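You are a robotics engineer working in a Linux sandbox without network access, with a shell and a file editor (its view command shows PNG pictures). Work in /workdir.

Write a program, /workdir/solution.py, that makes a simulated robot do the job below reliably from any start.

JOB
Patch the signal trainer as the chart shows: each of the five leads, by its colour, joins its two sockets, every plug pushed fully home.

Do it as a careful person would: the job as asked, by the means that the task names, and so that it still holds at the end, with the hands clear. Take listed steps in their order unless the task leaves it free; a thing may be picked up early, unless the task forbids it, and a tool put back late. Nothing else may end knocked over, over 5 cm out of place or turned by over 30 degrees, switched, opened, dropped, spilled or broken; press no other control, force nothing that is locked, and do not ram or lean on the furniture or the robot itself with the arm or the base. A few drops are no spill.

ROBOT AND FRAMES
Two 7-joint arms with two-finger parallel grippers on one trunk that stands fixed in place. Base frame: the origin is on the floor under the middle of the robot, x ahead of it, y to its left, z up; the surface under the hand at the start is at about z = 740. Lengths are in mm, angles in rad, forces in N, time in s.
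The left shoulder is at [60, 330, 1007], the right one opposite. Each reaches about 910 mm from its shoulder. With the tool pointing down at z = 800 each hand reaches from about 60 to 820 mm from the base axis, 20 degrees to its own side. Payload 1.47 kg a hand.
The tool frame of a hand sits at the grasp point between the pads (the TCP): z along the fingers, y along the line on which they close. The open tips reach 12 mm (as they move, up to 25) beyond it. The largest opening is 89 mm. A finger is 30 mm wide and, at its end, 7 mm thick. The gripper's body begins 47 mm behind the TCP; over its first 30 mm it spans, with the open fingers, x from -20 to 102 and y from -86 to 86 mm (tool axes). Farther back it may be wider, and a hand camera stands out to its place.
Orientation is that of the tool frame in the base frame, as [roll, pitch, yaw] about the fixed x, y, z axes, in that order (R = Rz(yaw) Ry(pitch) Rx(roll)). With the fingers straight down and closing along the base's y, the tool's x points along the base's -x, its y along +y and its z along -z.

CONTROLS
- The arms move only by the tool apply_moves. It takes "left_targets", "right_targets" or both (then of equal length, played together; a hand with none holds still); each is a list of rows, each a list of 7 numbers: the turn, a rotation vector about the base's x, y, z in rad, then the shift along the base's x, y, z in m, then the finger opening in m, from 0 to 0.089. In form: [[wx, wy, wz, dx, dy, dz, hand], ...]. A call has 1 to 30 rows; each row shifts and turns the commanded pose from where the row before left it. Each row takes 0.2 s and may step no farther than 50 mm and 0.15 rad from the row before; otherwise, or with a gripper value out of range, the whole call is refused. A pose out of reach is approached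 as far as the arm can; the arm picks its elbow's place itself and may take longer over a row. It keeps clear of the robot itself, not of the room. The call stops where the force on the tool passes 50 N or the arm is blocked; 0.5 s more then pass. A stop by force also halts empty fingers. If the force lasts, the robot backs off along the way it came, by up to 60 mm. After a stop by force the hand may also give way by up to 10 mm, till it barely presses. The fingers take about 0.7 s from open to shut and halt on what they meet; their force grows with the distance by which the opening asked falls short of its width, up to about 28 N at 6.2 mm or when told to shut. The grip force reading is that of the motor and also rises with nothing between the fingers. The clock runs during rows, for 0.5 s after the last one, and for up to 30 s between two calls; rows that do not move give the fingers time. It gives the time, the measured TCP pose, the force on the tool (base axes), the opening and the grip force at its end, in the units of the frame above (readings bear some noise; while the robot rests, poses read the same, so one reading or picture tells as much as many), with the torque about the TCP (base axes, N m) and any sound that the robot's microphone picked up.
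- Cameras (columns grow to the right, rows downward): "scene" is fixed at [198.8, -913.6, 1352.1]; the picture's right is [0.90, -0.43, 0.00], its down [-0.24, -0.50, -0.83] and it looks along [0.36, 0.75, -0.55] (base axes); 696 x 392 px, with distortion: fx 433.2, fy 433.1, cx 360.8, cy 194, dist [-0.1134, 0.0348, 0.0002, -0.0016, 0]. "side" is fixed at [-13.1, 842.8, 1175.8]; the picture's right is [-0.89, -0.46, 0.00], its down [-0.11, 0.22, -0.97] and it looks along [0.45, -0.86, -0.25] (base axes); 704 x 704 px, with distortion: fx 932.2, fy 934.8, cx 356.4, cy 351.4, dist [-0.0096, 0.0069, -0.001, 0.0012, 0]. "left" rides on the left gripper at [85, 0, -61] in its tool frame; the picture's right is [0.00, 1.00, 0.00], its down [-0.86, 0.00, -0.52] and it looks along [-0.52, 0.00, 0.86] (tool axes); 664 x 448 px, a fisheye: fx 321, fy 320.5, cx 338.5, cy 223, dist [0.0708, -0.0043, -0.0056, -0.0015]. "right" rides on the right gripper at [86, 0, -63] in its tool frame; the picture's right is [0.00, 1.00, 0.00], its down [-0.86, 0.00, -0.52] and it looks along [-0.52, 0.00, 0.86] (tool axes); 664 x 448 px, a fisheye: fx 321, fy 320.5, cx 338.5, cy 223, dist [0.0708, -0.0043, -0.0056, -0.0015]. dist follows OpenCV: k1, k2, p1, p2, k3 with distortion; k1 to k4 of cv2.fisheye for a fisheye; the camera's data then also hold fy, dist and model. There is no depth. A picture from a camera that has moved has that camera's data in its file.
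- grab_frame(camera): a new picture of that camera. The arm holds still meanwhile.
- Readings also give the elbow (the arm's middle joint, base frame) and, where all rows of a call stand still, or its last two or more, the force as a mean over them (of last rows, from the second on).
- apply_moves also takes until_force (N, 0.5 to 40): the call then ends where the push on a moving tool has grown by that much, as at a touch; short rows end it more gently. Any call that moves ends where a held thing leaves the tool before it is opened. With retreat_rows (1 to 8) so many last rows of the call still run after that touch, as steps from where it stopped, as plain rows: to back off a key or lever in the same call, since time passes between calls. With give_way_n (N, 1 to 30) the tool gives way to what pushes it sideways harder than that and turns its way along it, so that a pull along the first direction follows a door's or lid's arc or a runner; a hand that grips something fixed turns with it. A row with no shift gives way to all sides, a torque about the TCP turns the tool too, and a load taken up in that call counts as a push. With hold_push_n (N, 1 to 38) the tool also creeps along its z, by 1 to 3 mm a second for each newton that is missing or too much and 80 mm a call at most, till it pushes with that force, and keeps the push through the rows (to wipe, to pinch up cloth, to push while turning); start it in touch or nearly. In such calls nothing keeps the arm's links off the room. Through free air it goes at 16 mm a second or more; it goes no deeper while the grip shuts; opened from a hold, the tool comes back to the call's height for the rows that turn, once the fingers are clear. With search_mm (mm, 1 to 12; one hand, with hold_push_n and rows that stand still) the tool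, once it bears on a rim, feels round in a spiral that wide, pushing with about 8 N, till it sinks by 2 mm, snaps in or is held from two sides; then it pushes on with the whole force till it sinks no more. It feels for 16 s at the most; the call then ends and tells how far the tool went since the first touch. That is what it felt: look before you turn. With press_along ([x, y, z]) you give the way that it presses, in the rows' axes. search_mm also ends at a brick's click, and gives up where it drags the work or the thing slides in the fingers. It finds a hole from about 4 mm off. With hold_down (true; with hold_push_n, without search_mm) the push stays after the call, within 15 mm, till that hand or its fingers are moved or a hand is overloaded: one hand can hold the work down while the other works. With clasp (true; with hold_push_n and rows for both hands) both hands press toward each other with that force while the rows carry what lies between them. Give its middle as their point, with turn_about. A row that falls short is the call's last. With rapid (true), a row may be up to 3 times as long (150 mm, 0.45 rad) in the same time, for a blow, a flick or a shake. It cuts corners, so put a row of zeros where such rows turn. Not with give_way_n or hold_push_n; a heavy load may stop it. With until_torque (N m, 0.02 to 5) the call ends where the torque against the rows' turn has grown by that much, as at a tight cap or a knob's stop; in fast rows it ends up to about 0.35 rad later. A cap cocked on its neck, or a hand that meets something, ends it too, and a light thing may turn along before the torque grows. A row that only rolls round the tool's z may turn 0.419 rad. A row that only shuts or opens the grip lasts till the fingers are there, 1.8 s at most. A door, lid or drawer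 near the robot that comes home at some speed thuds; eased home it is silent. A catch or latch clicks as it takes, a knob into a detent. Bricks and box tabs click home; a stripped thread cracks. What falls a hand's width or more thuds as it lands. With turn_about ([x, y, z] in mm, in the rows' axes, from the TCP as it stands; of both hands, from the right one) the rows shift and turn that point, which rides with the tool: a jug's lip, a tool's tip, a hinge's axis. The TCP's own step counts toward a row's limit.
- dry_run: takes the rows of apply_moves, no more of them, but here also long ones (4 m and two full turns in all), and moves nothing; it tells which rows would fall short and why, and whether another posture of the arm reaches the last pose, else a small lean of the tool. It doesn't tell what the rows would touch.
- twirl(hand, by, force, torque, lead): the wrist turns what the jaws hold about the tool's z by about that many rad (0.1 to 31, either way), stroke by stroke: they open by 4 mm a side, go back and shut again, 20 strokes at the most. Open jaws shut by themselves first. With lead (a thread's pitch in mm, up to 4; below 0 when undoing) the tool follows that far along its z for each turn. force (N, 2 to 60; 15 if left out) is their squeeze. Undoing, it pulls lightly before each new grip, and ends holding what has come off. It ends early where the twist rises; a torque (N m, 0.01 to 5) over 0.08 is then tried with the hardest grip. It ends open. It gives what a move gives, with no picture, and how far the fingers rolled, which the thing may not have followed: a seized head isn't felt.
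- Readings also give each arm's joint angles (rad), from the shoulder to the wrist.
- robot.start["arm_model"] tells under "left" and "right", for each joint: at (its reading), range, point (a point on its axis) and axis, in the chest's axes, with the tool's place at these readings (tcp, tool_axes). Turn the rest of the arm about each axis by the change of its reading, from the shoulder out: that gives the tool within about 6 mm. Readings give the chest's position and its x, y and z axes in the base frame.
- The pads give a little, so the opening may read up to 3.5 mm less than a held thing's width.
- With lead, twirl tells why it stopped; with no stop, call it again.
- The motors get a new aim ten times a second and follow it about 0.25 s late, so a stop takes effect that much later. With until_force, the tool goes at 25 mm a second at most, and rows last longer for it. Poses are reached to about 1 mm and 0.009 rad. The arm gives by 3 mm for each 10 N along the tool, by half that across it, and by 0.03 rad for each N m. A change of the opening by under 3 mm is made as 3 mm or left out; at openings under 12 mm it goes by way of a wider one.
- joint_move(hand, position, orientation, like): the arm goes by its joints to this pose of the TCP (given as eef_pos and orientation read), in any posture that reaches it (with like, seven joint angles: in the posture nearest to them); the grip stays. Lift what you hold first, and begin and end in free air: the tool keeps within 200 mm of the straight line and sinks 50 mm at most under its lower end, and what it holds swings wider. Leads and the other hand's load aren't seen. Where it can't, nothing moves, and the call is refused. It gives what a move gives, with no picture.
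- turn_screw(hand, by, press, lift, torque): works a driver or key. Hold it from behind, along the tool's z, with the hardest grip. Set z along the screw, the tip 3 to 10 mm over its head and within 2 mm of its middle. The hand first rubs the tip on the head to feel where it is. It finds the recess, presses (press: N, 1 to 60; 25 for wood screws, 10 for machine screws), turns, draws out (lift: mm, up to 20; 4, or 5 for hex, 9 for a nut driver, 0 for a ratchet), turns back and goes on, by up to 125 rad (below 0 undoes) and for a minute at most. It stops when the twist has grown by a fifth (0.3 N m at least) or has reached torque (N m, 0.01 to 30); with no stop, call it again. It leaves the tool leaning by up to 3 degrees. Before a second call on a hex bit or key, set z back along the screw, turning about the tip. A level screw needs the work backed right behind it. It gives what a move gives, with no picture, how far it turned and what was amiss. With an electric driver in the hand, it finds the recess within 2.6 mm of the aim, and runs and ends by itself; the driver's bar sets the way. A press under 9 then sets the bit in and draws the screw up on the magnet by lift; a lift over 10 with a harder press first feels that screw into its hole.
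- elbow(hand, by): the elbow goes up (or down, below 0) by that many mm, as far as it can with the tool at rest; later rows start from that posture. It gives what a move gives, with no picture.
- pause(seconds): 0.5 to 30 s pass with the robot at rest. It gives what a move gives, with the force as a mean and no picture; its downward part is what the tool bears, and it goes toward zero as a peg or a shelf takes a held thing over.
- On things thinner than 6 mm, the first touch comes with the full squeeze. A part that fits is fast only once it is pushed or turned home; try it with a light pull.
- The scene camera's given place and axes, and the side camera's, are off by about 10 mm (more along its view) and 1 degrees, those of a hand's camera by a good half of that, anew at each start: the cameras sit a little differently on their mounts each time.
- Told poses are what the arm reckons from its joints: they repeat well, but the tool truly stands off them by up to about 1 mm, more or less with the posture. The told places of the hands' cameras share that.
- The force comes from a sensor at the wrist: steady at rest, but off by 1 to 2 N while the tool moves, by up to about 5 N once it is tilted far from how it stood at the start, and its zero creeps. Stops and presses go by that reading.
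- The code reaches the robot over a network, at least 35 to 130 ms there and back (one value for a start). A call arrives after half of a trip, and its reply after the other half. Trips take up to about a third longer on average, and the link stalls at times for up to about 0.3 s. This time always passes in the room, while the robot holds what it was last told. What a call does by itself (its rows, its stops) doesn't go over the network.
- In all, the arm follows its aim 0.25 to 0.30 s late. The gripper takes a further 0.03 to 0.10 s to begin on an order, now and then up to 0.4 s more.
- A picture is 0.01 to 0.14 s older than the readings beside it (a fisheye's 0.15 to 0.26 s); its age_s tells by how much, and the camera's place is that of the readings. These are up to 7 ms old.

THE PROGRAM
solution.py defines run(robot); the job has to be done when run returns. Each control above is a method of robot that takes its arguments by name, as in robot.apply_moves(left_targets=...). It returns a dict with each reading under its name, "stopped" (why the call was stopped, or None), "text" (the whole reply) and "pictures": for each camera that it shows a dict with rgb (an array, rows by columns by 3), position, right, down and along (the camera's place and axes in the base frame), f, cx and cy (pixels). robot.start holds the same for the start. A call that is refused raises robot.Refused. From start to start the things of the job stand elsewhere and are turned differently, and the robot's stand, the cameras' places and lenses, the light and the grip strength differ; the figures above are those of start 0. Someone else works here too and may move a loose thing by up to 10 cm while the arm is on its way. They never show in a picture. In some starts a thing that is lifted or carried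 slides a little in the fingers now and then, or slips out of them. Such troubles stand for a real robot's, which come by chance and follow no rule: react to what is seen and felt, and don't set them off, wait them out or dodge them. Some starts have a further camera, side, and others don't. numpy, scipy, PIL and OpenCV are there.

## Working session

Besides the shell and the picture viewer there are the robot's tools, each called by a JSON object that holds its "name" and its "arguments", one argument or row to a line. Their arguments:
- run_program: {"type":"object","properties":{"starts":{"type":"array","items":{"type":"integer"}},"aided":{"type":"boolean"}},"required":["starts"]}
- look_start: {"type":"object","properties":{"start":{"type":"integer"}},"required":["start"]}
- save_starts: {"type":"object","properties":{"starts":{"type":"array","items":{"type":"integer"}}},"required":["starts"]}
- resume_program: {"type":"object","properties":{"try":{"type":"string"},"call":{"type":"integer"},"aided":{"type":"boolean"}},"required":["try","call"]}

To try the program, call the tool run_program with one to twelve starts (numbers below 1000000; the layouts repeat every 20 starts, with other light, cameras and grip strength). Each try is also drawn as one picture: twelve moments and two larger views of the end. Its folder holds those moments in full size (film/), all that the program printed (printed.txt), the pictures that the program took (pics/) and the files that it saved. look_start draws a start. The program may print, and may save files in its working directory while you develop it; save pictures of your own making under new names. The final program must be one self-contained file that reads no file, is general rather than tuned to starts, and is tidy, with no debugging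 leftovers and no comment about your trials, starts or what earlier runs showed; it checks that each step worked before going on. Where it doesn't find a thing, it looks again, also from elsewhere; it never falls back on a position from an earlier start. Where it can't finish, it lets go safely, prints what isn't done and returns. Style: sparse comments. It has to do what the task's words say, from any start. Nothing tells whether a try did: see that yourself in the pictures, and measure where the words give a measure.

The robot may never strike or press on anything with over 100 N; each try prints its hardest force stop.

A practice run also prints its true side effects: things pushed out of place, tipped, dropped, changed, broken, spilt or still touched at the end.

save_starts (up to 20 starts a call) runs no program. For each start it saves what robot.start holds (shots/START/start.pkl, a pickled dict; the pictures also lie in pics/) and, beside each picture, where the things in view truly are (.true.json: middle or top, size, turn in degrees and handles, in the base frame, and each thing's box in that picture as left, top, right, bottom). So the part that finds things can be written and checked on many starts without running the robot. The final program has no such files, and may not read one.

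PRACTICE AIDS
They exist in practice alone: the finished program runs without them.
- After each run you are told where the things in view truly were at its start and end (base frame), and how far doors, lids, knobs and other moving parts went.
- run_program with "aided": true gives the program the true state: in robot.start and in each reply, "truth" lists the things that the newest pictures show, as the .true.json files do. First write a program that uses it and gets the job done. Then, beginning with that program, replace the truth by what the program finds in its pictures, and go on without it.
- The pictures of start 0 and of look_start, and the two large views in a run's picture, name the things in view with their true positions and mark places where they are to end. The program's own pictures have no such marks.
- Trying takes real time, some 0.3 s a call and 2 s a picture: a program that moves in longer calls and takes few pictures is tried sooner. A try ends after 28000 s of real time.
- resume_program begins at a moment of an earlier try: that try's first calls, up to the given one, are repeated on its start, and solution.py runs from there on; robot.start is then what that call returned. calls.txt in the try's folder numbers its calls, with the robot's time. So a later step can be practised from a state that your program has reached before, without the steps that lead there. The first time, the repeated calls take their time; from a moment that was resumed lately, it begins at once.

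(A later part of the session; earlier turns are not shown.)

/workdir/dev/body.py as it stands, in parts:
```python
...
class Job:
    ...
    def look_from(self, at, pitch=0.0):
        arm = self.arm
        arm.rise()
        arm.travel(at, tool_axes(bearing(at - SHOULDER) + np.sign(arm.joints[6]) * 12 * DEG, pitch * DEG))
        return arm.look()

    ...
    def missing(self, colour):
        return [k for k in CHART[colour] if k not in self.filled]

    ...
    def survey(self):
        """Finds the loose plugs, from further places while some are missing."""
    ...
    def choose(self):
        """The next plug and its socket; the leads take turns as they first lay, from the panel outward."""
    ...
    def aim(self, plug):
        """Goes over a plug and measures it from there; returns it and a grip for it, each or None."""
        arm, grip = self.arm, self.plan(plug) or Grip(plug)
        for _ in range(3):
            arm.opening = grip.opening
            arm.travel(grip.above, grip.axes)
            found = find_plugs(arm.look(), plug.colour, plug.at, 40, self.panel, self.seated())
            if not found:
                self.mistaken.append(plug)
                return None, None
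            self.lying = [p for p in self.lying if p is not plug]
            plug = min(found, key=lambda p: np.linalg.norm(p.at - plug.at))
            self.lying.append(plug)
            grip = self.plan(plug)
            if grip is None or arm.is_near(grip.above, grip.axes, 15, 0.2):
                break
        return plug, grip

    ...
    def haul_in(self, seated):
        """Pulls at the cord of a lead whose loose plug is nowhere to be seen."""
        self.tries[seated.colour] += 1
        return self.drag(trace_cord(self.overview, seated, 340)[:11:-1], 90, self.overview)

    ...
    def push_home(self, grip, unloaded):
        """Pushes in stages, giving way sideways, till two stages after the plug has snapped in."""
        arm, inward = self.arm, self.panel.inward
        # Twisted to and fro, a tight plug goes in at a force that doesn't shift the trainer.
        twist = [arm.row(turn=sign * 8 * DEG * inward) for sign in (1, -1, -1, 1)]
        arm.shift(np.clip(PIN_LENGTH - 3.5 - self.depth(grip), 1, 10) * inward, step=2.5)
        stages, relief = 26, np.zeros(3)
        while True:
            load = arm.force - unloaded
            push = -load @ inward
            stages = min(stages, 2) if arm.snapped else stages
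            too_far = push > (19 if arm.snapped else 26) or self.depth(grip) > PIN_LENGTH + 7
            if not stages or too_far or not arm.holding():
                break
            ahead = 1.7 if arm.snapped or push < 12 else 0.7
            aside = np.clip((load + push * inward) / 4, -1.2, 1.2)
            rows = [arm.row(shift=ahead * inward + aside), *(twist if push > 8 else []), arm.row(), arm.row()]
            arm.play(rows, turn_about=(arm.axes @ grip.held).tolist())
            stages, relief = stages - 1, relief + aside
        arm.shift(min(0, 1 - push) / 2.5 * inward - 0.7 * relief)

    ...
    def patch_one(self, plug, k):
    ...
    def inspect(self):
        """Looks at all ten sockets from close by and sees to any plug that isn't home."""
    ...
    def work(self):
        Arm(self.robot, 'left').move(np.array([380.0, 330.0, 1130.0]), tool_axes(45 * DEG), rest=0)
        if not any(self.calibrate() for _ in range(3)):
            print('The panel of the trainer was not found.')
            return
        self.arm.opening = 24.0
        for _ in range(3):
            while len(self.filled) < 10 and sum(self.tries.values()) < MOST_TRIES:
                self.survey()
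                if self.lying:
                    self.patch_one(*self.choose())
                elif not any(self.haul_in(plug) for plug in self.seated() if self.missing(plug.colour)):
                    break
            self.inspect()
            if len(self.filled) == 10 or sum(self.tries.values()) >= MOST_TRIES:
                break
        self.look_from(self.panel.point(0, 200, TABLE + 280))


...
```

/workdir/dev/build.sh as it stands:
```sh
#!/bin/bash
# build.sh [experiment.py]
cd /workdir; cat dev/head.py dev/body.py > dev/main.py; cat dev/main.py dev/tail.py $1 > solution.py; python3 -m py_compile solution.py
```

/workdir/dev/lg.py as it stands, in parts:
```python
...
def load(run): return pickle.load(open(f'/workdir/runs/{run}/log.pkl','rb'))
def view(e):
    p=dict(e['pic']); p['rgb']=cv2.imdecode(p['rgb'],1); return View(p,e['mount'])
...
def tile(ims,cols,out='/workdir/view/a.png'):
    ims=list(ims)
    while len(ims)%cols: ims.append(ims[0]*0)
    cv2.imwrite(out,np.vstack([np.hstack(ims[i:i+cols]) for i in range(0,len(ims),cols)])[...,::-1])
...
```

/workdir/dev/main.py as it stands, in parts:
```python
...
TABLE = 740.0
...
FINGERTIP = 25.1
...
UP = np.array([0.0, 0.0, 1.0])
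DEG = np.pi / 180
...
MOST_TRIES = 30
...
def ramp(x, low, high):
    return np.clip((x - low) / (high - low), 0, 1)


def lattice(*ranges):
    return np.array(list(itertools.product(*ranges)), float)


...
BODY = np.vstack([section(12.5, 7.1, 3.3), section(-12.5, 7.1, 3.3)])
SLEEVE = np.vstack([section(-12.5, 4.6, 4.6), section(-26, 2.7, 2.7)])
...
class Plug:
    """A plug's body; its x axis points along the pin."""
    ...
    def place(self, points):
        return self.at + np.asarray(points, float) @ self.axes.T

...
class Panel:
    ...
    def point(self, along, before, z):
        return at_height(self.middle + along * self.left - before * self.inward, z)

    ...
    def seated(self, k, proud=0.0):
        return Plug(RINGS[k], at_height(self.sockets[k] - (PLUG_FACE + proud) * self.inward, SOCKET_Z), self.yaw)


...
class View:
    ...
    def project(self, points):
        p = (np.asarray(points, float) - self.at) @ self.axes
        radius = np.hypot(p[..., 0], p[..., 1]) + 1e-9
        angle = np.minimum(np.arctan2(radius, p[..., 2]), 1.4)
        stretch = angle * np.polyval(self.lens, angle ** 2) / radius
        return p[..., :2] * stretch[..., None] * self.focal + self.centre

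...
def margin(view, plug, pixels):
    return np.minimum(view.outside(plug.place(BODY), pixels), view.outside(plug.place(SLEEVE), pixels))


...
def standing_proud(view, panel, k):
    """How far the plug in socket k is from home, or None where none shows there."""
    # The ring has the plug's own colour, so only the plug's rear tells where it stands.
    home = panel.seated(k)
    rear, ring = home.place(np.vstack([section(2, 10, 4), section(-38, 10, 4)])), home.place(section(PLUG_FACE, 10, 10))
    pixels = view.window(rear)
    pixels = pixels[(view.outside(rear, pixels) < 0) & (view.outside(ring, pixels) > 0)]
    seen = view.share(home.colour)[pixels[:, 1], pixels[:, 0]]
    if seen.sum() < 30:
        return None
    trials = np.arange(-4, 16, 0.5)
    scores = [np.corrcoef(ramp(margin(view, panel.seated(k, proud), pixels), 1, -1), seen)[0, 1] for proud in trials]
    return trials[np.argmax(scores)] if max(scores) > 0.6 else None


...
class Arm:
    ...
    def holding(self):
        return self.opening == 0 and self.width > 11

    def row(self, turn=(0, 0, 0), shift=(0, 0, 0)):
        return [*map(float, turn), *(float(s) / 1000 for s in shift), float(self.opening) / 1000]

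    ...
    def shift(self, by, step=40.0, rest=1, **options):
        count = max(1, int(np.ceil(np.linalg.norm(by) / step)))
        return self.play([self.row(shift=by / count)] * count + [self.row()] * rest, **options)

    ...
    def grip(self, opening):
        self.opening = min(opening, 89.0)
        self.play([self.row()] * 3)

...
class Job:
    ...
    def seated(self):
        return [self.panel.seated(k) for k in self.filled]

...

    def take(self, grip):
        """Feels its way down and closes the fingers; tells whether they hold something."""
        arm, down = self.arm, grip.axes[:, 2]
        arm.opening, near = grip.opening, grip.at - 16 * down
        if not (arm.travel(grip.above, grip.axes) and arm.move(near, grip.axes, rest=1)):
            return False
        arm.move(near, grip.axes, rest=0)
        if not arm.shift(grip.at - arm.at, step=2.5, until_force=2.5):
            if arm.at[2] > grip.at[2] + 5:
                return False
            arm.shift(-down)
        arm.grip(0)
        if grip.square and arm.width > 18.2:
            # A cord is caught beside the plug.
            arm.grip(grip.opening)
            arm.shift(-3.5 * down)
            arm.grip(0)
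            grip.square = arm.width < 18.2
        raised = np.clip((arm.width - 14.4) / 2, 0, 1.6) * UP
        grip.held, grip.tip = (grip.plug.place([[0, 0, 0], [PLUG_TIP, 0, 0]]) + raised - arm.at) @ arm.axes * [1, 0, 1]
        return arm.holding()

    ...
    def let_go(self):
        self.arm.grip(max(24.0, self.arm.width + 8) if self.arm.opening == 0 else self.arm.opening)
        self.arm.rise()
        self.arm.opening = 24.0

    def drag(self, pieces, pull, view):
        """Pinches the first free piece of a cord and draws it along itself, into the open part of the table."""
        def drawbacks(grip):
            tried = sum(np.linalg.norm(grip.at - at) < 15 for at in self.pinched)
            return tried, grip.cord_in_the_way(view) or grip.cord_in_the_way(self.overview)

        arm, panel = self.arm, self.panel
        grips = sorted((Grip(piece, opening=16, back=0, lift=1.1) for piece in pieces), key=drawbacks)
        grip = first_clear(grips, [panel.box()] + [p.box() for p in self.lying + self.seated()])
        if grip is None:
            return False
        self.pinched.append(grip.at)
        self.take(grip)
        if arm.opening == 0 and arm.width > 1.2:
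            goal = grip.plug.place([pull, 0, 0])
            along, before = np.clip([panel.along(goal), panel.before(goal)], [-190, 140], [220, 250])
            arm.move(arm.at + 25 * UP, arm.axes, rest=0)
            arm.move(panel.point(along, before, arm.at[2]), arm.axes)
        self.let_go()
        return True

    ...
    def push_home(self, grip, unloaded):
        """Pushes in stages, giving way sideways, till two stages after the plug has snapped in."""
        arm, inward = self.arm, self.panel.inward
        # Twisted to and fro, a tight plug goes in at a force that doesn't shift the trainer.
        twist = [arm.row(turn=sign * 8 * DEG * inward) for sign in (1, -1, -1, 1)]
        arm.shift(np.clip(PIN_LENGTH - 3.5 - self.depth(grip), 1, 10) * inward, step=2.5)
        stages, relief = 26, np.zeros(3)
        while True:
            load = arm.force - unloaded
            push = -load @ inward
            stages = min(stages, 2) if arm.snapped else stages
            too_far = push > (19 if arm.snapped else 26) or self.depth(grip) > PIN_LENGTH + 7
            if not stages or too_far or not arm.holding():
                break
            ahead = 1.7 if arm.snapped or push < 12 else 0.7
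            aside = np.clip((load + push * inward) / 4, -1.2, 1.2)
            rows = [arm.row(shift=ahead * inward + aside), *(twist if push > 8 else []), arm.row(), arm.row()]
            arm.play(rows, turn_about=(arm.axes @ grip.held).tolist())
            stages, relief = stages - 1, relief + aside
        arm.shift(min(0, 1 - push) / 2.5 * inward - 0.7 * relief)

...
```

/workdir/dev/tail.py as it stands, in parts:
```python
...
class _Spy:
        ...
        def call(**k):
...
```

```bash
cd /workdir/dev; sed -n '225,231p' ../runs/030_start285/calls.txt | cut -c1-420; grep -E "#(2(1[0-6]|2[5-9]|3[0]|5[5-6]|8[3-9]|9[0-3])) t" ../runs/030_start285/log.txt | sed -E 's/^ +//' | cut -c1-110; python3 - <<'E'
import pickle
s=pickle.load(open('/workdir/shots/0/start.pkl','rb'))
for j in s['arm_model']['right']['joints'] if 'joints' in s['arm_model']['right'] else s['arm_model']['right'].items(): print(j)
E
```

```text
225 426.1 s apply_moves
226 427.6 s apply_moves
227 428.6 s apply_moves
228 429.5 s apply_moves
229 430.5 s apply_moves
230 431.4 s apply_moves
231 432.4 s apply_moves
#210 t396 r n1 [416.  -70.5 783. ] F [0.  0.  0.5] w 24.4 J [-1.2  1.8  1.2] {'until_force': 6} 
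#211 t398 r n8 [416.2 -70.5 768.3] F [-0.1  0.   0.7] w 24.4 J [-1.2  1.8  1.2] {'until_force': 2.5} 
#212 t400 r n3 [416.2 -70.6 768.3] F [-0.1 -0.2  0.6] w 14.3 J [-1.2  1.8  1.2]  
#213 t403 r n2 [416.7 -75.1 829.9] F [ 0.  -0.4  0.2] w 14.3 J [-1.1  1.6  1.3] {'until_force': 6} 
#214 t406 r n2 [ 417.  -102.2  884.8] F [-0.1 -0.1  0.5] w 14.3 J [-1.1  1.4  1.2] {'until_force': 6} 
#215 t413 r n30 [ 548.8 -206.9  884.8] F [-0.2 -0.1  0.3] w 14.3 J [-2.   2.2 -2.7] {'until_force': 6} 
#216 t415 r n5 [ 562.1 -217.7  885.3] F [-0.1  0.2  0. ] w 14.3 J [-2.3  2.5 -3.1] {'until_force': 6} 
#225 t426 r n8 [ 588.8 -218.2  805.8] F [-4.8 -0.8 -2. ] w 14.3 J [-2.6  2.8 -3.1] {'until_force': 7} 
#226 t428 r n5 [ 594.2 -218.2  806.3] F [-14.9  -1.6   3.1] w 14.3 J [-2.6  2.8 -3.1]  
#227 t429 r n7 [ 594.8 -219.6  806.4] F [-13.4  -0.9   2.5] w 14.3 J [-2.9  3.1 -3.1]  
#228 t430 r n7 [ 594.9 -219.7  806.4] F [-13.9  -1.2   1. ] w 14.3 J [-2.9  3.1 -3.1]  
#229 t430 r n7 [ 594.9 -219.7  806.4] F [-14.1  -1.2   1.1] w 14.3 J [-2.9  3.1 -3.1]  
#230 t431 r n7 [ 595.  -219.6  806.5] F [-17.2  -2.5   2.6] w 14.3 J [-2.9  3.1 -3.1]  
#255 t463 r n7 [ 596.4 -220.1  806.4] F [-8.8 -2.1  2.4] w 14.7 J [-2.9  3.1 -3.1]  
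#256 t464 r n7 [ 596.6 -219.7  806.7] F [-12.1  -2.3   2.9] w 14.7 J [-2.9  3.1 -3.1]  
#283 t496 r n3 [ 596.6 -218.5  805.8] F [-0.4 -0.3  1.1] w 15.2 J [-2.6  2.8 -3.1]  
#284 t497 r n2 [ 596.7 -218.4  805.9] F [-3.5 -1.1  2.4] w 15.2 J [-2.6  2.8 -3.1]  
#285 t498 r n3 [ 596.8 -218.6  805.6] F [-7.5 -0.7  3.7] w 15.2 J [-2.7  2.8 -3.1]  
#286 t499 r n3 [ 596.9 -218.5  805.6] F [-9.7 -1.3  3.8] w 14.7 J [-2.7  2.8 -3.1]  
#287 t500 r n7 [ 597.2 -219.7  805.1] F [-11.7  -1.2   2.7] w 14.7 J [-2.9  3.1 -3.1]  
#288 t501 r n7 [ 597.3 -219.6  805.1] F [-13.7  -1.3   2.3] w 14.7 J [-2.9  3.1 -3.1]  
#289 t502 r n7 [ 597.3 -219.6  805.2] F [-15.4  -1.6   2.2] w 14.7 J [-2.9  3.1 -3.1]  
#290 t503 r n7 [ 597.5 -219.6  805.3] F [-15.8  -1.7   2.2] w 14.7 J [-2.9  3.1 -3.1]  
#291 t504 r n7 [ 597.6 -219.5  805.4] F [-15.5  -2.4   1.2] w 14.7 J [-2.9  3.1 -3.1]  
#292 t505 r n7 [ 599.7 -219.3  805.5] F [-13.5  -2.    0.2] w 14.7 J [-2.9  3.1 -3.1]  
#293 t506 r n7 [ 600.5 -219.4  805.4] F [-12.9  -2.4   0. ] w 14.7 J [-2.9  3.1 -3.1]  heard: snap
('at', [-1.13743, -0.36617, 0.60441, 2.00067, 0.20682, 1.44915, 2.55062])
('range', [[-3.05433, 3.05433], [-2.02458, 2.05949], [-3.05433, 3.05433], [-0.05236, 3.15905], [-3.05433, 3.05433], [-1.65806, 3.10669], [-3.05433, 3.05433]])
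('point', [[60.0, -330.0, 0.0], [60.0, -330.0, 0.0], [16.0, -234.8, 273.6], [60.0, -258.9, 289.0], [358.9, -440.0, 322.8], [358.9, -440.0, 322.8], [422.1, -482.2, 225.8]])
('axis', [[0.0, 0.0, 1.0], [0.9076, 0.4199, 0.0], [-0.1503, 0.3249, 0.9337], [0.524, 0.8271, -0.2034], [0.8248, -0.5523, -0.1213], [0.5565, 0.8309, 0.0005], [0.0003, 0.0004, -1.0]])
('slides', [False, False, False, False, False, False, False])
('tcp', [422.1, -482.2, 76.0])
('tool_axes', [[-1.0, -0.0008, -0.0003], [-0.0008, 1.0, 0.0004], [0.0003, 0.0004, -1.0]])
```

```bash
cd /workdir/dev; cat > t_short.py <<'E'
import re,glob,sys,numpy as np
for f in sorted(sum((glob.glob(f'../runs/{r}_*/log.txt') for r in sys.argv[1:]),[])):
    tm={int(l.split()[0]):float(l.split()[1]) for l in open(f.replace('log.txt','calls.txt')) if l[0].isdigit()}
    inp=False
    for l in open(f):
        m=re.search(r'> insert .* (\d+)$',l.rstrip()) or re.search(r'> secure +(\d+)',l)
        if m: k=m[1]
        if '> push_home' in l: inp=True; d=[]; F=[]
        m=re.search(r'#(\d+) t\d+ r n7 .* F \[([^\]]*)\].* J \[([^\]]*)\]',l)
        if inp and m: c=int(m[1]); d.append(round(tm[c]-tm[c-1],1)); J=m[3]; F.append(-float(m[2].split()[0]))
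        if '< push_home' in l:
            inp=False
            if d and min(d)<1.6: print(f[8:20],k,'J',J,'n',len(d),'dur',min(d),max(d),'Fmax',max(F),l.split()[-1])
E
python3 t_short.py 028 029 030
```

```text
030_start285 6 J -2.9  3.1 -3.1 n 16 dur 0.9 1.0 Fmax 27.6 False
030_start285 6 J -2.9  3.1 -3.1 n 19 dur 0.9 1.0 Fmax 28.3 False
030_start285 6 J -2.9  3.1 -3.1 n 9 dur 0.9 1.0 Fmax 15.9 True
030_start292 4 J -2.8  3.1 -3.1 n 15 dur 1.0 1.1 Fmax 28.0 False
030_start292 4 J -2.9  3.1 -3.1 n 18 dur 1.0 1.1 Fmax 27.5 False
030_start292 4 J -2.8  3.1 -3.1 n 9 dur 1.0 1.1 Fmax 18.4 True
```

```bash
cd /workdir/dev; cat > t_pr.py <<'E'
from lg import *
L=load('030_start316'); ims=[]
for i,x,y,yaw in ((63,645.4,-354.7,-3.3),(69,649.2,-354.4,-3.24),(70,649.8,-354.6,-2.95),(71,651.1,-356,-2.64),(74,650.7,-355.7,-2.61),(75,650.6,-355.6,-2.67)):
    v=view(L[i]); P=Panel([x,y,785.3],np.radians(yaw))
    print(i,[(k,standing_proud(v,P,k)) for k in (6,7,8,9,10,11)])
    if i in (63,69,74):
        sc=3; im=cv2.resize(v.rgb,None,fx=sc,fy=sc,interpolation=cv2.INTER_CUBIC)
        for k in (7,8,9,10,11):
            for part in BODY,SLEEVE: cv2.polylines(im,[cv2.convexHull(((v.project(P.seated(k).place(part))+.5)*sc).astype(np.int32))],True,(255,0,255),1)
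        c=((v.project(P.sockets[9] if i!=63 else P.sockets[10]))*sc).astype(int); ims.append(im[c[1]-220:c[1]+130,c[0]-400:c[0]+400][::-1,::-1])
tile(ims,1)
E
python3 t_pr.py
```

```text
63 [(6, 0.5), (7, 0.5), (8, 0.5), (9, 0.5), (10, None), (11, 0.5)]
69 [(6, 1.0), (7, 1.0), (8, 1.0), (9, 1.5), (10, 6.5), (11, 1.0)]
70 [(6, 1.5), (7, 1.0), (8, 1.5), (9, 2.0), (10, 6.0), (11, None)]
71 [(6, 1.5), (7, 1.0), (8, 1.0), (9, 1.0), (10, 2.0), (11, 1.0)]
74 [(6, 1.0), (7, 0.5), (8, 2.0), (9, 4.5), (10, 8.0), (11, 1.0)]
75 [(6, 1.0), (7, 0.5), (8, 1.0), (9, 1.5), (10, 3.0), (11, 1.0)]
```

View /workdir/view/a.png

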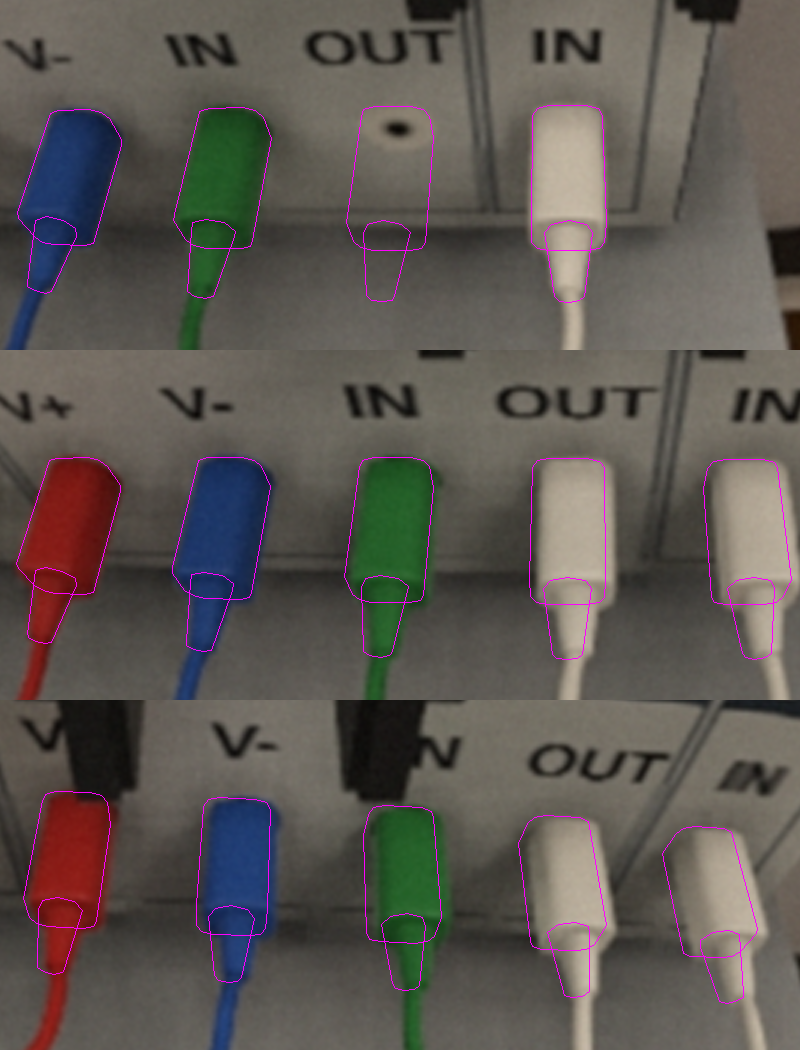

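```bash
cd /workdir/dev; cp head.py head_030.py; cp body.py body_030.py; cp main.py main_030.py; python3 - <<'E'
def rep(f,pairs):
    s=open(f).read()
    for a,b in pairs:
        assert s.count(a)==1,a
        s=s.replace(a,b)
    open(f,'w').write(s)
rep('head.py',[("""    trials = np.arange(-4, 16, 0.5)
    scores = [np.corrcoef(ramp(margin(view, panel.seated(k, proud), pixels), 1, -1), seen)[0, 1] for proud in trials]
    return trials[np.argmax(scores)] if max(scores) > 0.6 else None
""","""    trials = lattice(np.arange(-4, 16, 0.5), np.arange(-2, 3))
    plugs = [Plug(home.colour, home.place([-proud, aside, 0]), home.yaw) for proud, aside in trials]
    scores = [np.corrcoef(ramp(margin(view, plug, pixels), 1, -1), seen)[0, 1] for plug in plugs]
    return trials[np.argmax(scores), 0] if max(scores) > 0.6 else None
""")])
rep('body.py',[("""        twist = [arm.row(turn=sign * 8 * DEG * inward) for sign in (1, -1, -1, 1)]
""","""        # The twist starts away from the wrist's stop, since a row that falls short ends the call.
        stroke = (-8 if arm.joints[6] < -2.9 else 8) * DEG * inward
        twist = [arm.row(turn=sign * stroke) for sign in (1, -1, -1, 1)]
""")])
E
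./build.sh; cat > t_pr2.py <<'E'
from lg import *
import main_030 as old,re,glob,time
from multiprocessing import Pool
def one(f):
    run=f.split('/')[2]; L=load(run); out=[]; T=open(f).read().split('\n')
    for l in T:
        m=re.search(r'PIC (\d+) (\w+)',l)
        if m: i=int(m[1]); v=None
        m=re.search(r'< track_panel = \[[^\]]*\] \[([^\]]*)\] (\S+)',l)
        if m: P=Panel(np.array(m[1].split(),float),np.radians(float(m[2])))
        m=re.search(r'standing_proud (\d+) = (\S+)',l)
        if m:
            v=v or view(L[i]); k=int(m[1]); t=time.process_time(); n=standing_proud(v,P,k); t=time.process_time()-t
            empty=[standing_proud(v,P,e) for e in (0,3) if L[i]['tag']=='inspect' and abs(e-k)==1]
            out.append((run,i,k,old.standing_proud(v,P,k),n,t,empty))
    return out
fs=sorted(glob.glob('../runs/028_*/log.txt')+glob.glob('../runs/029_*/log.txt')+glob.glob('../runs/030_*/log.txt'))
R=sum(Pool(4).map(one,fs),[])
A=np.array([[np.nan if x is None else x for x in r[3:6]] for r in R])
print(len(R),'cpu',A[:,2].mean().round(2))
for c in 0,1: print(dict(zip(*[x.tolist() for x in np.unique(A[:,c],return_counts=True)])))
print([r[:5] for r in R if r[3] is None or r[4] is None or max(r[3],r[4])>2])
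print('empty sockets read as plugs',[r for r in R if any(e is not None for e in r[6])])
E
OMP_NUM_THREADS=1 python3 t_pr2.py
```

```text
647 cpu 0.09
{-2.5: 1, -2.0: 1, -1.0: 6, -0.5: 91, 0.0: 198, 0.5: 203, 1.0: 95, 1.5: 32, 2.0: 9, 2.5: 2, 3.5: 1, 4.5: 2, 5.0: 1, 6.0: 1, 6.5: 2, 10.0: 1, nan: 1}
{-2.5: 1, -2.0: 1, -1.0: 6, -0.5: 88, 0.0: 197, 0.5: 205, 1.0: 101, 1.5: 33, 2.0: 8, 2.5: 1, 3.5: 1, 4.5: 1, 5.0: 1, 6.5: 1, 10.0: 1, nan: 1}
[('028_start271', 76, 1, 10.0, 10.0), ('028_start279', 104, 2, None, None), ('030_start285', 43, 6, 6.5, 6.5), ('030_start285', 44, 6, 4.5, 4.5), ('030_start292', 62, 4, 5.0, 5.0), ('030_start292', 63, 4, 3.5, 3.5), ('030_start316', 69, 10, 6.5, 1.5), ('030_start316', 70, 10, 6.0, 2.0), ('030_start316', 73, 4, 2.5, 2.0), ('030_start316', 74, 9, 4.5, 1.5), ('030_start316', 76, 10, 2.5, 2.5)]
empty sockets read as plugs []
```

```bash
cd /workdir/dev; python3 - <<'E'
s=open('body.py').read()
a=s[s.index("        for _ in range(3):\n            while len(self.filled)"):s.index("        self.look_from(self.panel.point(0, 200, TABLE + 280))")]
b='''        for _ in range(3):
            self.survey()
            while len(self.filled) < 10 and sum(self.tries.values()) < MOST_TRIES:
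                if self.lying:
                    self.patch_one(*self.choose())
                elif not any(self.haul_in(plug) for plug in self.seated() if self.missing(plug.colour)):
                    break
                self.survey()
            self.inspect()
            if len(self.home) == 10:
                break
'''
s=s.replace(a,b)
a='''        # Twisted to and fro, a tight plug goes in at a force that doesn't shift the trainer.
        # The twist starts away from the wrist's stop, since a row that falls short ends the call.
'''
b='''        # Twisted to and fro, a tight plug goes in at a force that doesn't shift the trainer.
        # The first stroke leads away from the wrist's stop, where the call would end.
'''
assert a in s; open('body.py','w').write(s.replace(a,b))
E
./build.sh; sed -n '/def work/,$p' body.py
```

```text
    def work(self):
        Arm(self.robot, 'left').move(np.array([380.0, 330.0, 1130.0]), tool_axes(45 * DEG), rest=0)
        if not any(self.calibrate() for _ in range(3)):
            print('The panel of the trainer was not found.')
            return
        self.arm.opening = 24.0
        for _ in range(3):
            self.survey()
            while len(self.filled) < 10 and sum(self.tries.values()) < MOST_TRIES:
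                if self.lying:
                    self.patch_one(*self.choose())
                elif not any(self.haul_in(plug) for plug in self.seated() if self.missing(plug.colour)):
                    break
                self.survey()
            self.inspect()
            if len(self.home) == 10:
                break
        self.look_from(self.panel.point(0, 200, TABLE + 280))


def run(robot):
    job = Job(robot)
    try:
        job.work()
    except robot.Refused as refusal:
        print(f'A move was refused: {refusal}')
        job.let_go()
    for colour, sockets in CHART.items():
        if not job.home.issuperset(sockets):
            print(f'Not done: the {colour} lead is not plugged home at both ends.')
```

{"name": "run_program", "arguments": {
  "starts": [285,292,316]
}}

```text
start 285: the program ran to its end; ended at 807 s after 420 calls; force stops 0; side effects: none; picture: runs/031_start285/film.png
truly, at the start (base frame, mm): red patch lead middle [554.0, -148.0, 743.0]; red patch plug middle [583.0, 38.0, 747.0], turned 65.0 degrees; red patch plug middle [541.0, -335.0, 747.0], turned 128.0 degrees; blue patch lead middle [524.0, -264.0, 743.0]; blue patch plug middle [553.0, -78.0, 747.0], turned 143.0 degrees; blue patch plug middle [497.0, -450.0, 747.0], turned 64.0 degrees; yellow patch lead middle [373.0, -230.0, 743.0]; yellow patch plug middle [373.0, -42.0, 747.0], turned -19.0 degrees; yellow patch plug middle [373.0, -418.0, 747.0], turned -165.0 degrees; green patch lead middle [410.0, -223.0, 743.0]; green patch plug middle [405.0, -35.0, 747.0], turned -179.0 degrees; green patch plug middle [416.0, -410.0, 747.0], turned 7.0 degrees; white patch lead middle [314.0, -181.0, 743.0]; white patch plug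 middle [300.0, 7.0, 747.0], turned 9.0 degrees; white patch plug middle [328.0, -368.0, 747.0], turned 178.0 degrees; brass thumb nut middle [369.0, 68.0, 747.0], turned -90.0 degrees
truly, at the end (base frame, mm): red patch lead middle [567.0, -127.0, 762.0]; red patch plug middle [614.0, -43.0, 786.0], turned -85.0 degrees; red patch plug middle [615.0, -253.0, 786.0], turned 93.0 degrees; blue patch lead middle [568.0, -169.0, 765.0]; blue patch plug middle [614.0, -78.0, 786.0], turned -87.0 degrees; blue patch plug middle [615.0, -288.0, 786.0], turned 92.0 degrees; yellow patch lead middle [519.0, -146.0, 767.0]; yellow patch plug middle [614.0, -148.0, 786.0], turned -86.0 degrees; yellow patch plug middle [614.0, -183.0, 786.0], turned -107.0 degrees; green patch lead middle [536.0, -238.0, 766.0]; green patch plug middle [614.0, -218.0, 786.0], turned 89.0 degrees; green patch plug middle [615.0, -323.0, 786.0], turned 98.0 degrees; white patch lead middle [513.0, -374.0, 765.0]; white patch plug middle [615.0, -358.0, 786.0], turned 127.0 degrees; white patch plug middle [615.0, -393.0, 786.0], turned 141.0 degrees; signal trainer middle [679.0, -201.0, 795.0], turned -90.0 degrees
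10 [3, 3, 2, 2, 2]

start 292: the program ran to its end; ended at 806 s after 407 calls; force stops 0; side effects: none; picture: runs/031_start292/film.png
truly, at the start (base frame, mm): red patch lead middle [580.0, -268.0, 743.0]; red patch plug middle [580.0, -80.0, 747.0], turned -3.0 degrees; red patch plug middle [581.0, -456.0, 747.0], turned 180.0 degrees; blue patch lead middle [485.0, -219.0, 743.0]; blue patch plug middle [468.0, -32.0, 747.0], turned -166.0 degrees; blue patch plug middle [501.0, -406.0, 747.0], turned -3.0 degrees; yellow patch lead middle [369.0, -208.0, 743.0]; yellow patch plug middle [369.0, -20.0, 747.0], turned 3.0 degrees; yellow patch plug middle [369.0, -396.0, 747.0], turned 174.0 degrees; green patch lead middle [415.0, -216.0, 743.0]; green patch plug middle [412.0, -28.0, 747.0], turned -180.0 degrees; green patch plug middle [419.0, -404.0, 747.0], turned 6.0 degrees; white patch lead middle [332.0, -204.0, 743.0]; white patch plug middle [335.0, -16.0, 747.0], turned 4.0 degrees; white patch plug middle [328.0, -392.0, 747.0], turned 173.0 degrees; iron yoke middle [459.0, 100.0, 753.0], turned -90.0 degrees
truly, at the end (base frame, mm): red patch lead middle [520.0, -200.0, 763.0]; red patch plug middle [603.0, -93.0, 786.0], turned 31.0 degrees; red patch plug middle [607.0, -303.0, 786.0], turned -106.0 degrees; blue patch lead middle [561.0, -218.0, 765.0]; blue patch plug middle [603.0, -128.0, 786.0], turned -86.0 degrees; blue patch plug middle [608.0, -338.0, 786.0], turned 95.0 degrees; yellow patch lead middle [510.0, -199.0, 765.0]; yellow patch plug middle [605.0, -198.0, 786.0], turned 89.0 degrees; yellow patch plug middle [606.0, -233.0, 786.0], turned -110.0 degrees; green patch lead middle [510.0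, -321.0, 763.0]; green patch plug middle [607.0, -268.0, 786.0], turned -25.0 degrees; green patch plug middle [609.0, -373.0, 786.0], turned -137.0 degrees; white patch lead middle [508.0, -425.0, 765.0]; white patch plug middle [610.0, -408.0, 786.0], turned -145.0 degrees; white patch plug middle [611.0, -443.0, 786.0], turned -129.0 degrees; signal trainer middle [671.0, -249.0, 795.0], turned -89.0 degrees
10 [4, 2, 2, 2, 2]

start 316: the program ran to its end; ended at 757 s after 387 calls; force stops 0; side effects: none; picture: runs/031_start316/film.png
truly, at the start (base frame, mm): red patch lead middle [567.0, -284.0, 743.0]; red patch plug middle [598.0, -99.0, 747.0], turned -25.0 degrees; red patch plug middle [538.0, -470.0, 747.0], turned 179.0 degrees; blue patch lead middle [585.0, -362.0, 743.0]; blue patch plug middle [641.0, -184.0, 747.0], turned 84.0 degrees; blue patch plug middle [555.0, -548.0, 747.0], turned 40.0 degrees; yellow patch lead middle [423.0, -330.0, 743.0]; yellow patch plug middle [423.0, -142.0, 747.0], turned -19.0 degrees; yellow patch plug middle [423.0, -518.0, 747.0], turned -165.0 degrees; green patch lead middle [485.0, -317.0, 743.0]; green patch plug middle [500.0, -130.0, 747.0], turned 175.0 degrees; green patch plug middle [471.0, -505.0, 747.0], turned 1.0 degrees; white patch lead middle [381.0, -327.0, 743.0]; white patch plug middle [385.0, -139.0, 747.0], turned 3.0 degrees; white patch plug middle [375.0, -515.0, 747.0], turned 172.0 degrees; iron yoke middle [509.0, 0.0, 753.0], turned -90.0 degrees
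truly, at the end (base frame, mm): red patch lead middle [594.0, -280.0, 763.0]; red patch plug middle [645.0, -199.0, 786.0], turned -89.0 degrees; red patch plug middle [634.0, -409.0, 786.0], turned 90.0 degrees; blue patch lead middle [591.0, -323.0, 764.0]; blue patch plug middle [643.0, -234.0, 786.0], turned -91.0 degrees; blue patch plug middle [632.0, -444.0, 786.0], turned 89.0 degrees; yellow patch lead middle [537.0, -317.0, 764.0]; yellow patch plug middle [639.0, -304.0, 786.0], turned -17.0 degrees; yellow patch plug middle [638.0, -339.0, 786.0], turned 107.0 degrees; green patch lead middle [535.0, -420.0, 763.0]; green patch plug middle [636.0, -374.0, 786.0], turned -8.0 degrees; green patch plug middle [630.0, -479.0, 786.0], turned 124.0 degrees; white patch lead middle [525.0, -524.0, 764.0]; white patch plug middle [628.0, -514.0, 786.0], turned -16.0 degrees; white patch plug middle [626.0, -549.0, 786.0], turned 105.0 degrees; signal trainer middle [702.0, -360.0, 795.0], turned -93.0 degrees
10 [2, 3, 2, 2, 2]
```

```bash
cd /workdir/dev; python3 t_short.py 031; python3 sum.py $(cd ../runs; ls -d 031_*) | grep -vE "s[0-9]+ .*[0-9] take lean4 z767.3 F[0-9]+ snap [-0-9.]+$" | grep -v END | cut -c1-150
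```

```text
031_start285 6 J -2.9  3.1 -3.1 n 6 dur 1.3 1.4 Fmax 14.4 True
031_start292 4 J -2.8  3.1 -3.1 n 7 dur 1.4 1.5 Fmax 16.8 True
== 031_start285
p6 c15 s1  red[ 541.4 -331.9 ]@-88/0.94 7 take lean6 z768.1 F14 snap -0.5
p18 c81 s1  blue[550.7 -82.5 ]@85/0.78 2 TAKE-FAIL lean4 z769.8 w24.4 DRAG TAKE-FAIL lean4 z766.2 w0.0
p20 c100 s1  blue[546.5 -75.3 ]@49/0.92 2 take lean4 z769.8 F12 snap 0.00
p26 c133 s1  red[583.3 30.7 ]@74/0.92 1 take NSQ lean20 z770.8 w15.6 setdown
p34 c189 s1  green[ 415.9 -407 ]@-89/0.96 9 take lean4 z767.3 search F16 snap 0.00
p52 c293 s1  yellow[372.3 -47.9 ]@82/0.93 4 take lean4 z767.3 search F17 snap 1.00
p70 c410 s1 > inspect 0.50 0.50 1.00 1.00 0.50 0.50 0.50 0.50 0.00 1.00
== 031_start292
p6 c15 s1  red[ 580.3 -454.4 ]@-90/0.93 7 take NSQ lean20 z770.8 w15.6 setdown
p14 c67 s1  red[585.8 -79.5 ]@38/0.89 1 AIM-NONE DRAG TAKE-FAIL lean4 z766.2 w3.1
p34 c186 s1  green[ 418.8 -402.7 ]@-90/0.96 9 take lean4 z767.3 search F18 snap 0.50
p70 c397 s1 > inspect 0.50 0.00 1.50 1.00 0.50 1.00 1.00 0.50 1.00 1.00
== 031_start316
p12 c47 s1  blue[ 638.1 -188.1 ]@57/0.90 2 AIM-NONE DRAG TAKE-FAIL lean4 z766.2 w1.6
p14 c63 s1  blue[ 564.7 -239.6 ]@30/0.93 2 take lean4 z769.8 search F15 snap -0.5
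p68 c377 s1 > inspect 1.00 0.50 1.50 1.00 0.50 0.50 0.50 0.50 1.00 1.00
```

```bash
cd /workdir/dev; cat > t_pinch.py <<'E'
import re,glob,sys
for f in sorted(sum((glob.glob(f'../runs/{r}_*/log.txt') for r in sys.argv[1:]),[])):
    T=open(f).read().split('\n')
    for i,l in enumerate(T):
        if '> drag' in l and 'take' in T[i+1]:
            j=next(n for n in range(i,len(T)) if '< take' in T[n]); out=[]
            for x in T[i:j]:
                m=re.search(r'#(\d+) t\d+ r n(\d+) \[([^\]]*)\] F \[([^\]]*)\] w (\S+)',x)
                if m and float(m[3].split()[2])<778: out.append(f"#{m[1]} n{m[2]} z{m[3].split()[2]} Fz{m[4].split()[2]} w{m[5]}"+(' STOP'+re.search(r'row (\d+)',x)[1] if 'stopped' in x else '')); xy=m[3].split()[:2]
            print(f[8:20],xy,' | '.join(out))
E
python3 t_pinch.py 025 028 029 030 031;  python3 lg.py 2 1 - 031_start285:18,19 030_start316:12,13
```

```text
025_start243 ['597.9', '-103.7'] #64 n8 z765.5 Fz0.2 w24.4 | #65 n3 z765.4 Fz0.1 w3.2
025_start253 ['498.', '-106.4'] #55 n8 z766. Fz0. w24.3 | #56 n3 z766. Fz0. w2.6
025_start256 ['564.', '-278.'] #61 n8 z765.8 Fz0.6 w24.3 | #62 n3 z765.6 Fz0.3 w2.9
025_start259 ['450.', '-156.1'] #168 n8 z768.1 Fz1.4 w24.1 STOP8 | #169 n2 z769.2 Fz0.7 w24.1 | #170 n3 z769.2 Fz0.7 w0.0
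025_start259 ['486.', '-107.3'] #181 n8 z766.2 Fz1.1 w24.1 | #182 n3 z766.2 Fz1.1 w2.9
025_start259 ['416.1', '-113.'] #277 n8 z768.2 Fz1.8 w24.4 STOP8 | #278 n2 z769.1 Fz1.3 w24.4 | #279 n3 z769. Fz1.1 w2.3
028_start276 ['565.', '-278.4'] #55 n8 z766.3 Fz0.9 w24.3 STOP8 | #56 n2 z767. Fz0.2 w24.3 | #57 n3 z767.1 Fz0.2 w3.2
028_start279 ['489.5', '-84.7'] #171 n8 z766.2 Fz0. w23.7 STOP8 | #172 n2 z767.1 Fz-0.4 w23.7 | #173 n3 z767. Fz-0.4 w3.3
028_start279 ['466.2', '-118.5'] #191 n8 z766.4 Fz0.1 w24.1 STOP8 | #192 n2 z767.2 Fz-0.1 w24.1 | #193 n3 z767.2 Fz-0.2 w2.2
028_start279 ['445.2', '-217.7'] #484 n8 z772.9 Fz1.4 w24.4 STOP7
029_start283 ['598.3', '-103.8'] #132 n8 z766.7 Fz2.1 w24.1 | #133 n3 z765.8 Fz1.1 w3.0
029_start293 ['598.3', '-103.8'] 
029_start293 ['509.6', '-125.5'] #308 n8 z767.8 Fz1.3 w23.6 STOP8 | #309 n2 z768.6 Fz0.3 w23.6 | #310 n3 z768.6 Fz0.2 w2.8
029_start296 ['586.8', '-254.5'] #57 n8 z769.3 Fz1.2 w24.5 STOP8 | #58 n2 z770.4 Fz0.3 w24.5 | #59 n3 z770.4 Fz0.3 w0.3
029_start296 ['586.4', '-255.2'] #70 n8 z769.4 Fz1.5 w23.4 STOP8 | #71 n2 z770.5 Fz0.4 w23.4 | #72 n3 z770.5 Fz0.4 w0.3
029_start296 ['586.2', '-255.1'] #83 n8 z769.2 Fz0.9 w24.5 STOP8 | #84 n2 z770.2 Fz0. w24.5 | #85 n3 z770.2 Fz-0.1 w0.3
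029_start296 ['585.3', '-255.5'] #96 n8 z769. Fz1.2 w24.1 STOP8 | #97 n2 z770.1 Fz0. w24.5 | #98 n3 z770.2 Fz-0. w0.7
029_start296 ['560.7', '-268.4'] #383 n8 z768. Fz1.7 w24.5 STOP8 | #384 n2 z768.1 Fz1. w24.5 | #385 n3 z768.1 Fz0.7 w0.7
029_start296 ['561.7', '-270.3'] #400 n8 z766.3 Fz0.6 w24.1 STOP8 | #401 n2 z767.4 Fz0.2 w24.1 | #402 n3 z767.4 Fz0.2 w1.8
030_start292 ['538.7', '-118.5'] #73 n8 z766.5 Fz0.7 w16.4 STOP8 | #74 n2 z767.6 Fz-0.2 w16.4 | #75 n3 z767.6 Fz-0.2 w3.1
030_start316 ['590.4', '-246.8'] #56 n8 z768.4 Fz1.3 w16.4 STOP8 | #57 n2 z769.4 Fz-0.1 w16.4 | #58 n3 z769.4 Fz-0.1 w0.4
030_start316 ['576.4', '-260.8'] #69 n8 z768.1 Fz0.8 w16.4 STOP8 | #70 n2 z769. Fz0.1 w16.4 | #71 n3 z769.1 Fz-0. w2.4
031_start285 ['484.4', '-194.8'] #94 n8 z769.6 Fz1.5 w16.5 STOP7 | #95 n2 z770.4 Fz0.3 w16.5 | #96 n3 z770.4 Fz0.3 w0.0
031_start292 ['544.3', '-115.5'] #74 n8 z766.6 Fz-0.1 w16.4 STOP8 | #75 n2 z767.7 Fz-0.4 w16.4 | #76 n3 z767.6 Fz-0.3 w3.1
031_start316 ['592.1', '-246.5'] #55 n8 z767.1 Fz-0.1 w16.4 STOP8 | #56 n2 z768.4 Fz0.1 w16.4 | #57 n3 z768.4 Fz0.1 w1.6
```

View /workdir/view/a.png

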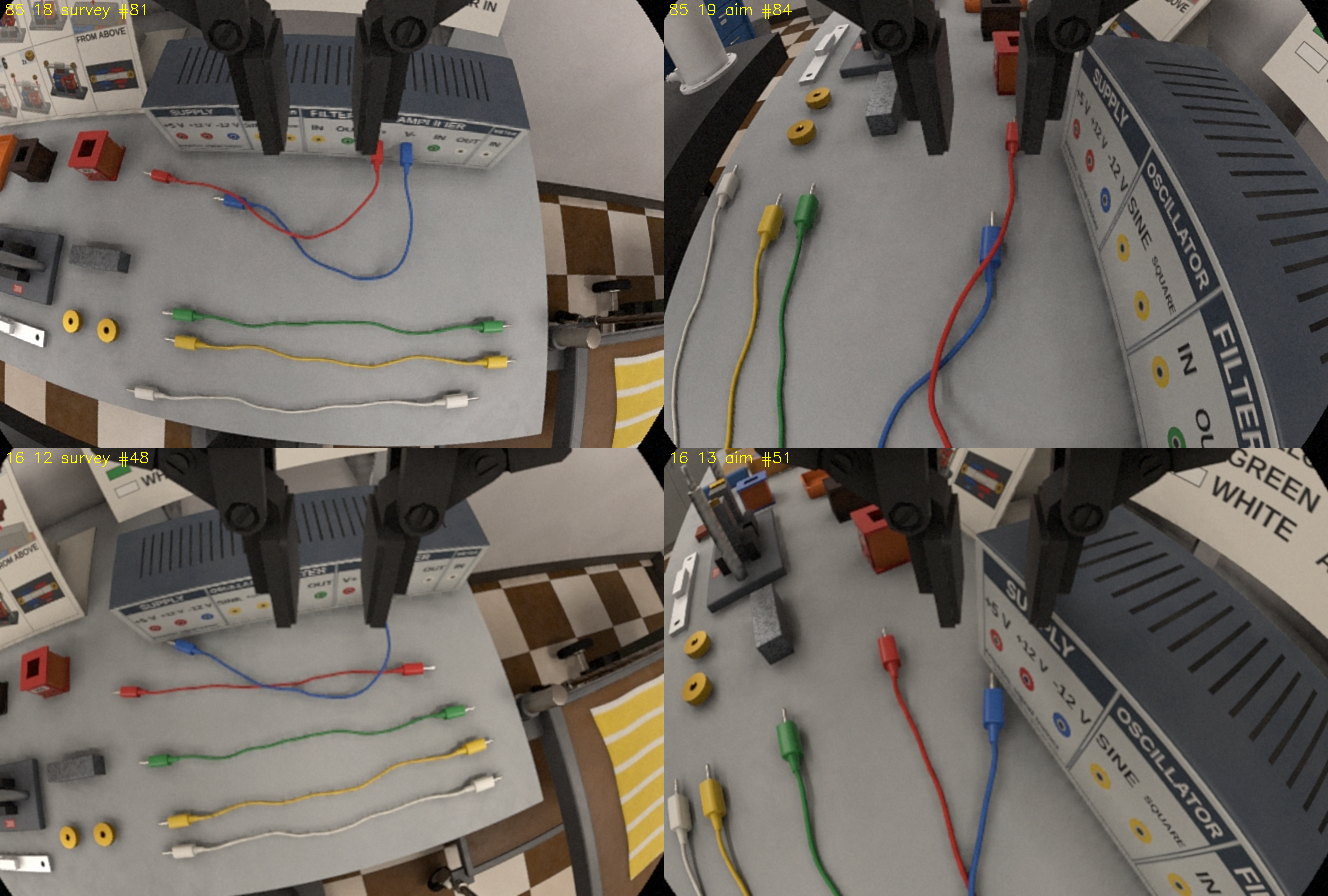

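```bash
cd /workdir/dev; python3 - <<'E'
def rep(f,pairs):
    s=open(f).read()
    for a,b in pairs:
        assert s.count(a)==1,a
        s=s.replace(a,b)
    open(f,'w').write(s)
rep('body.py',[("    def take(self, grip):\n","    def take(self, grip, back_off=1.0):\n"),
("            arm.shift(-down)\n","            arm.shift(-back_off * down)\n"),
("        self.pinched.append(grip.at)\n        self.take(grip)\n","        self.pinched.append(grip.at)\n        self.take(grip, back_off=0)\n"),
("""        self.look_from(self.panel.point(0, 200, TABLE + 280))

""","""        self.look_from(self.panel.point(0, 200, TABLE + 280))

    def give_up(self):
        if self.arm.holding():
            self.arm.shift((TABLE + FINGERTIP + 2 - self.arm.at[2]) * UP, step=5, until_force=2.5)
        self.let_go()

"""),
("""    except robot.Refused as refusal:
        print(f'A move was refused: {refusal}')
        job.let_go()
""","""    except Exception as error:
        print(f'Stopped early: {error!r}')
        job.give_up()
""")])
E
./build.sh; cp main.py ../solution.py; cd ..; python3 -m py_compile solution.py; wc -l solution.py; grep -nE "open\(|pickle|truth|import " solution.py; grep -n "#" solution.py; md5sum solution.py; cp solution.py dev/final_032.py
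```

```text
1055 solution.py
2:import contextlib
3:import itertools
5:import cv2
6:import numpy as np
7:from scipy import ndimage
8:from scipy.optimize import least_squares
9:from scipy.spatial.transform import Rotation
11:# Sockets are counted from the left of the panel.
14:# Hue, its tolerance and full saturation.
35:# ---------------------------------------------------------------- geometry
132:# ---------------------------------------------------------------- vision
453:    # The ring has the plug's own colour, so only the plug's rear tells where it stands.
467:# ---------------------------------------------------------------- motion
583:        # Leaning back keeps the gripper's body off the trainer's top edge.
620:# ---------------------------------------------------------------- the job
631:    # ---- looking
722:    # ---- planning
740:        # The wrist turns the right-hand plug the short way; that one goes first, so the loose end isn't twisted.
769:            # Its cord may swivel the plug once it is let go.
797:    # ---- handling
830:            # A cord is caught beside the plug.
856:        # Where a cord holds the hand down, it goes low and so keeps that cord slack.
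938:        # Twisted to and fro, a tight plug goes in at a force that doesn't shift the trainer.
939:        # The first stroke leads away from the wrist's stop, where the call would end.
e584fc80281df7c634dc11bf7a186ca2  solution.py
```

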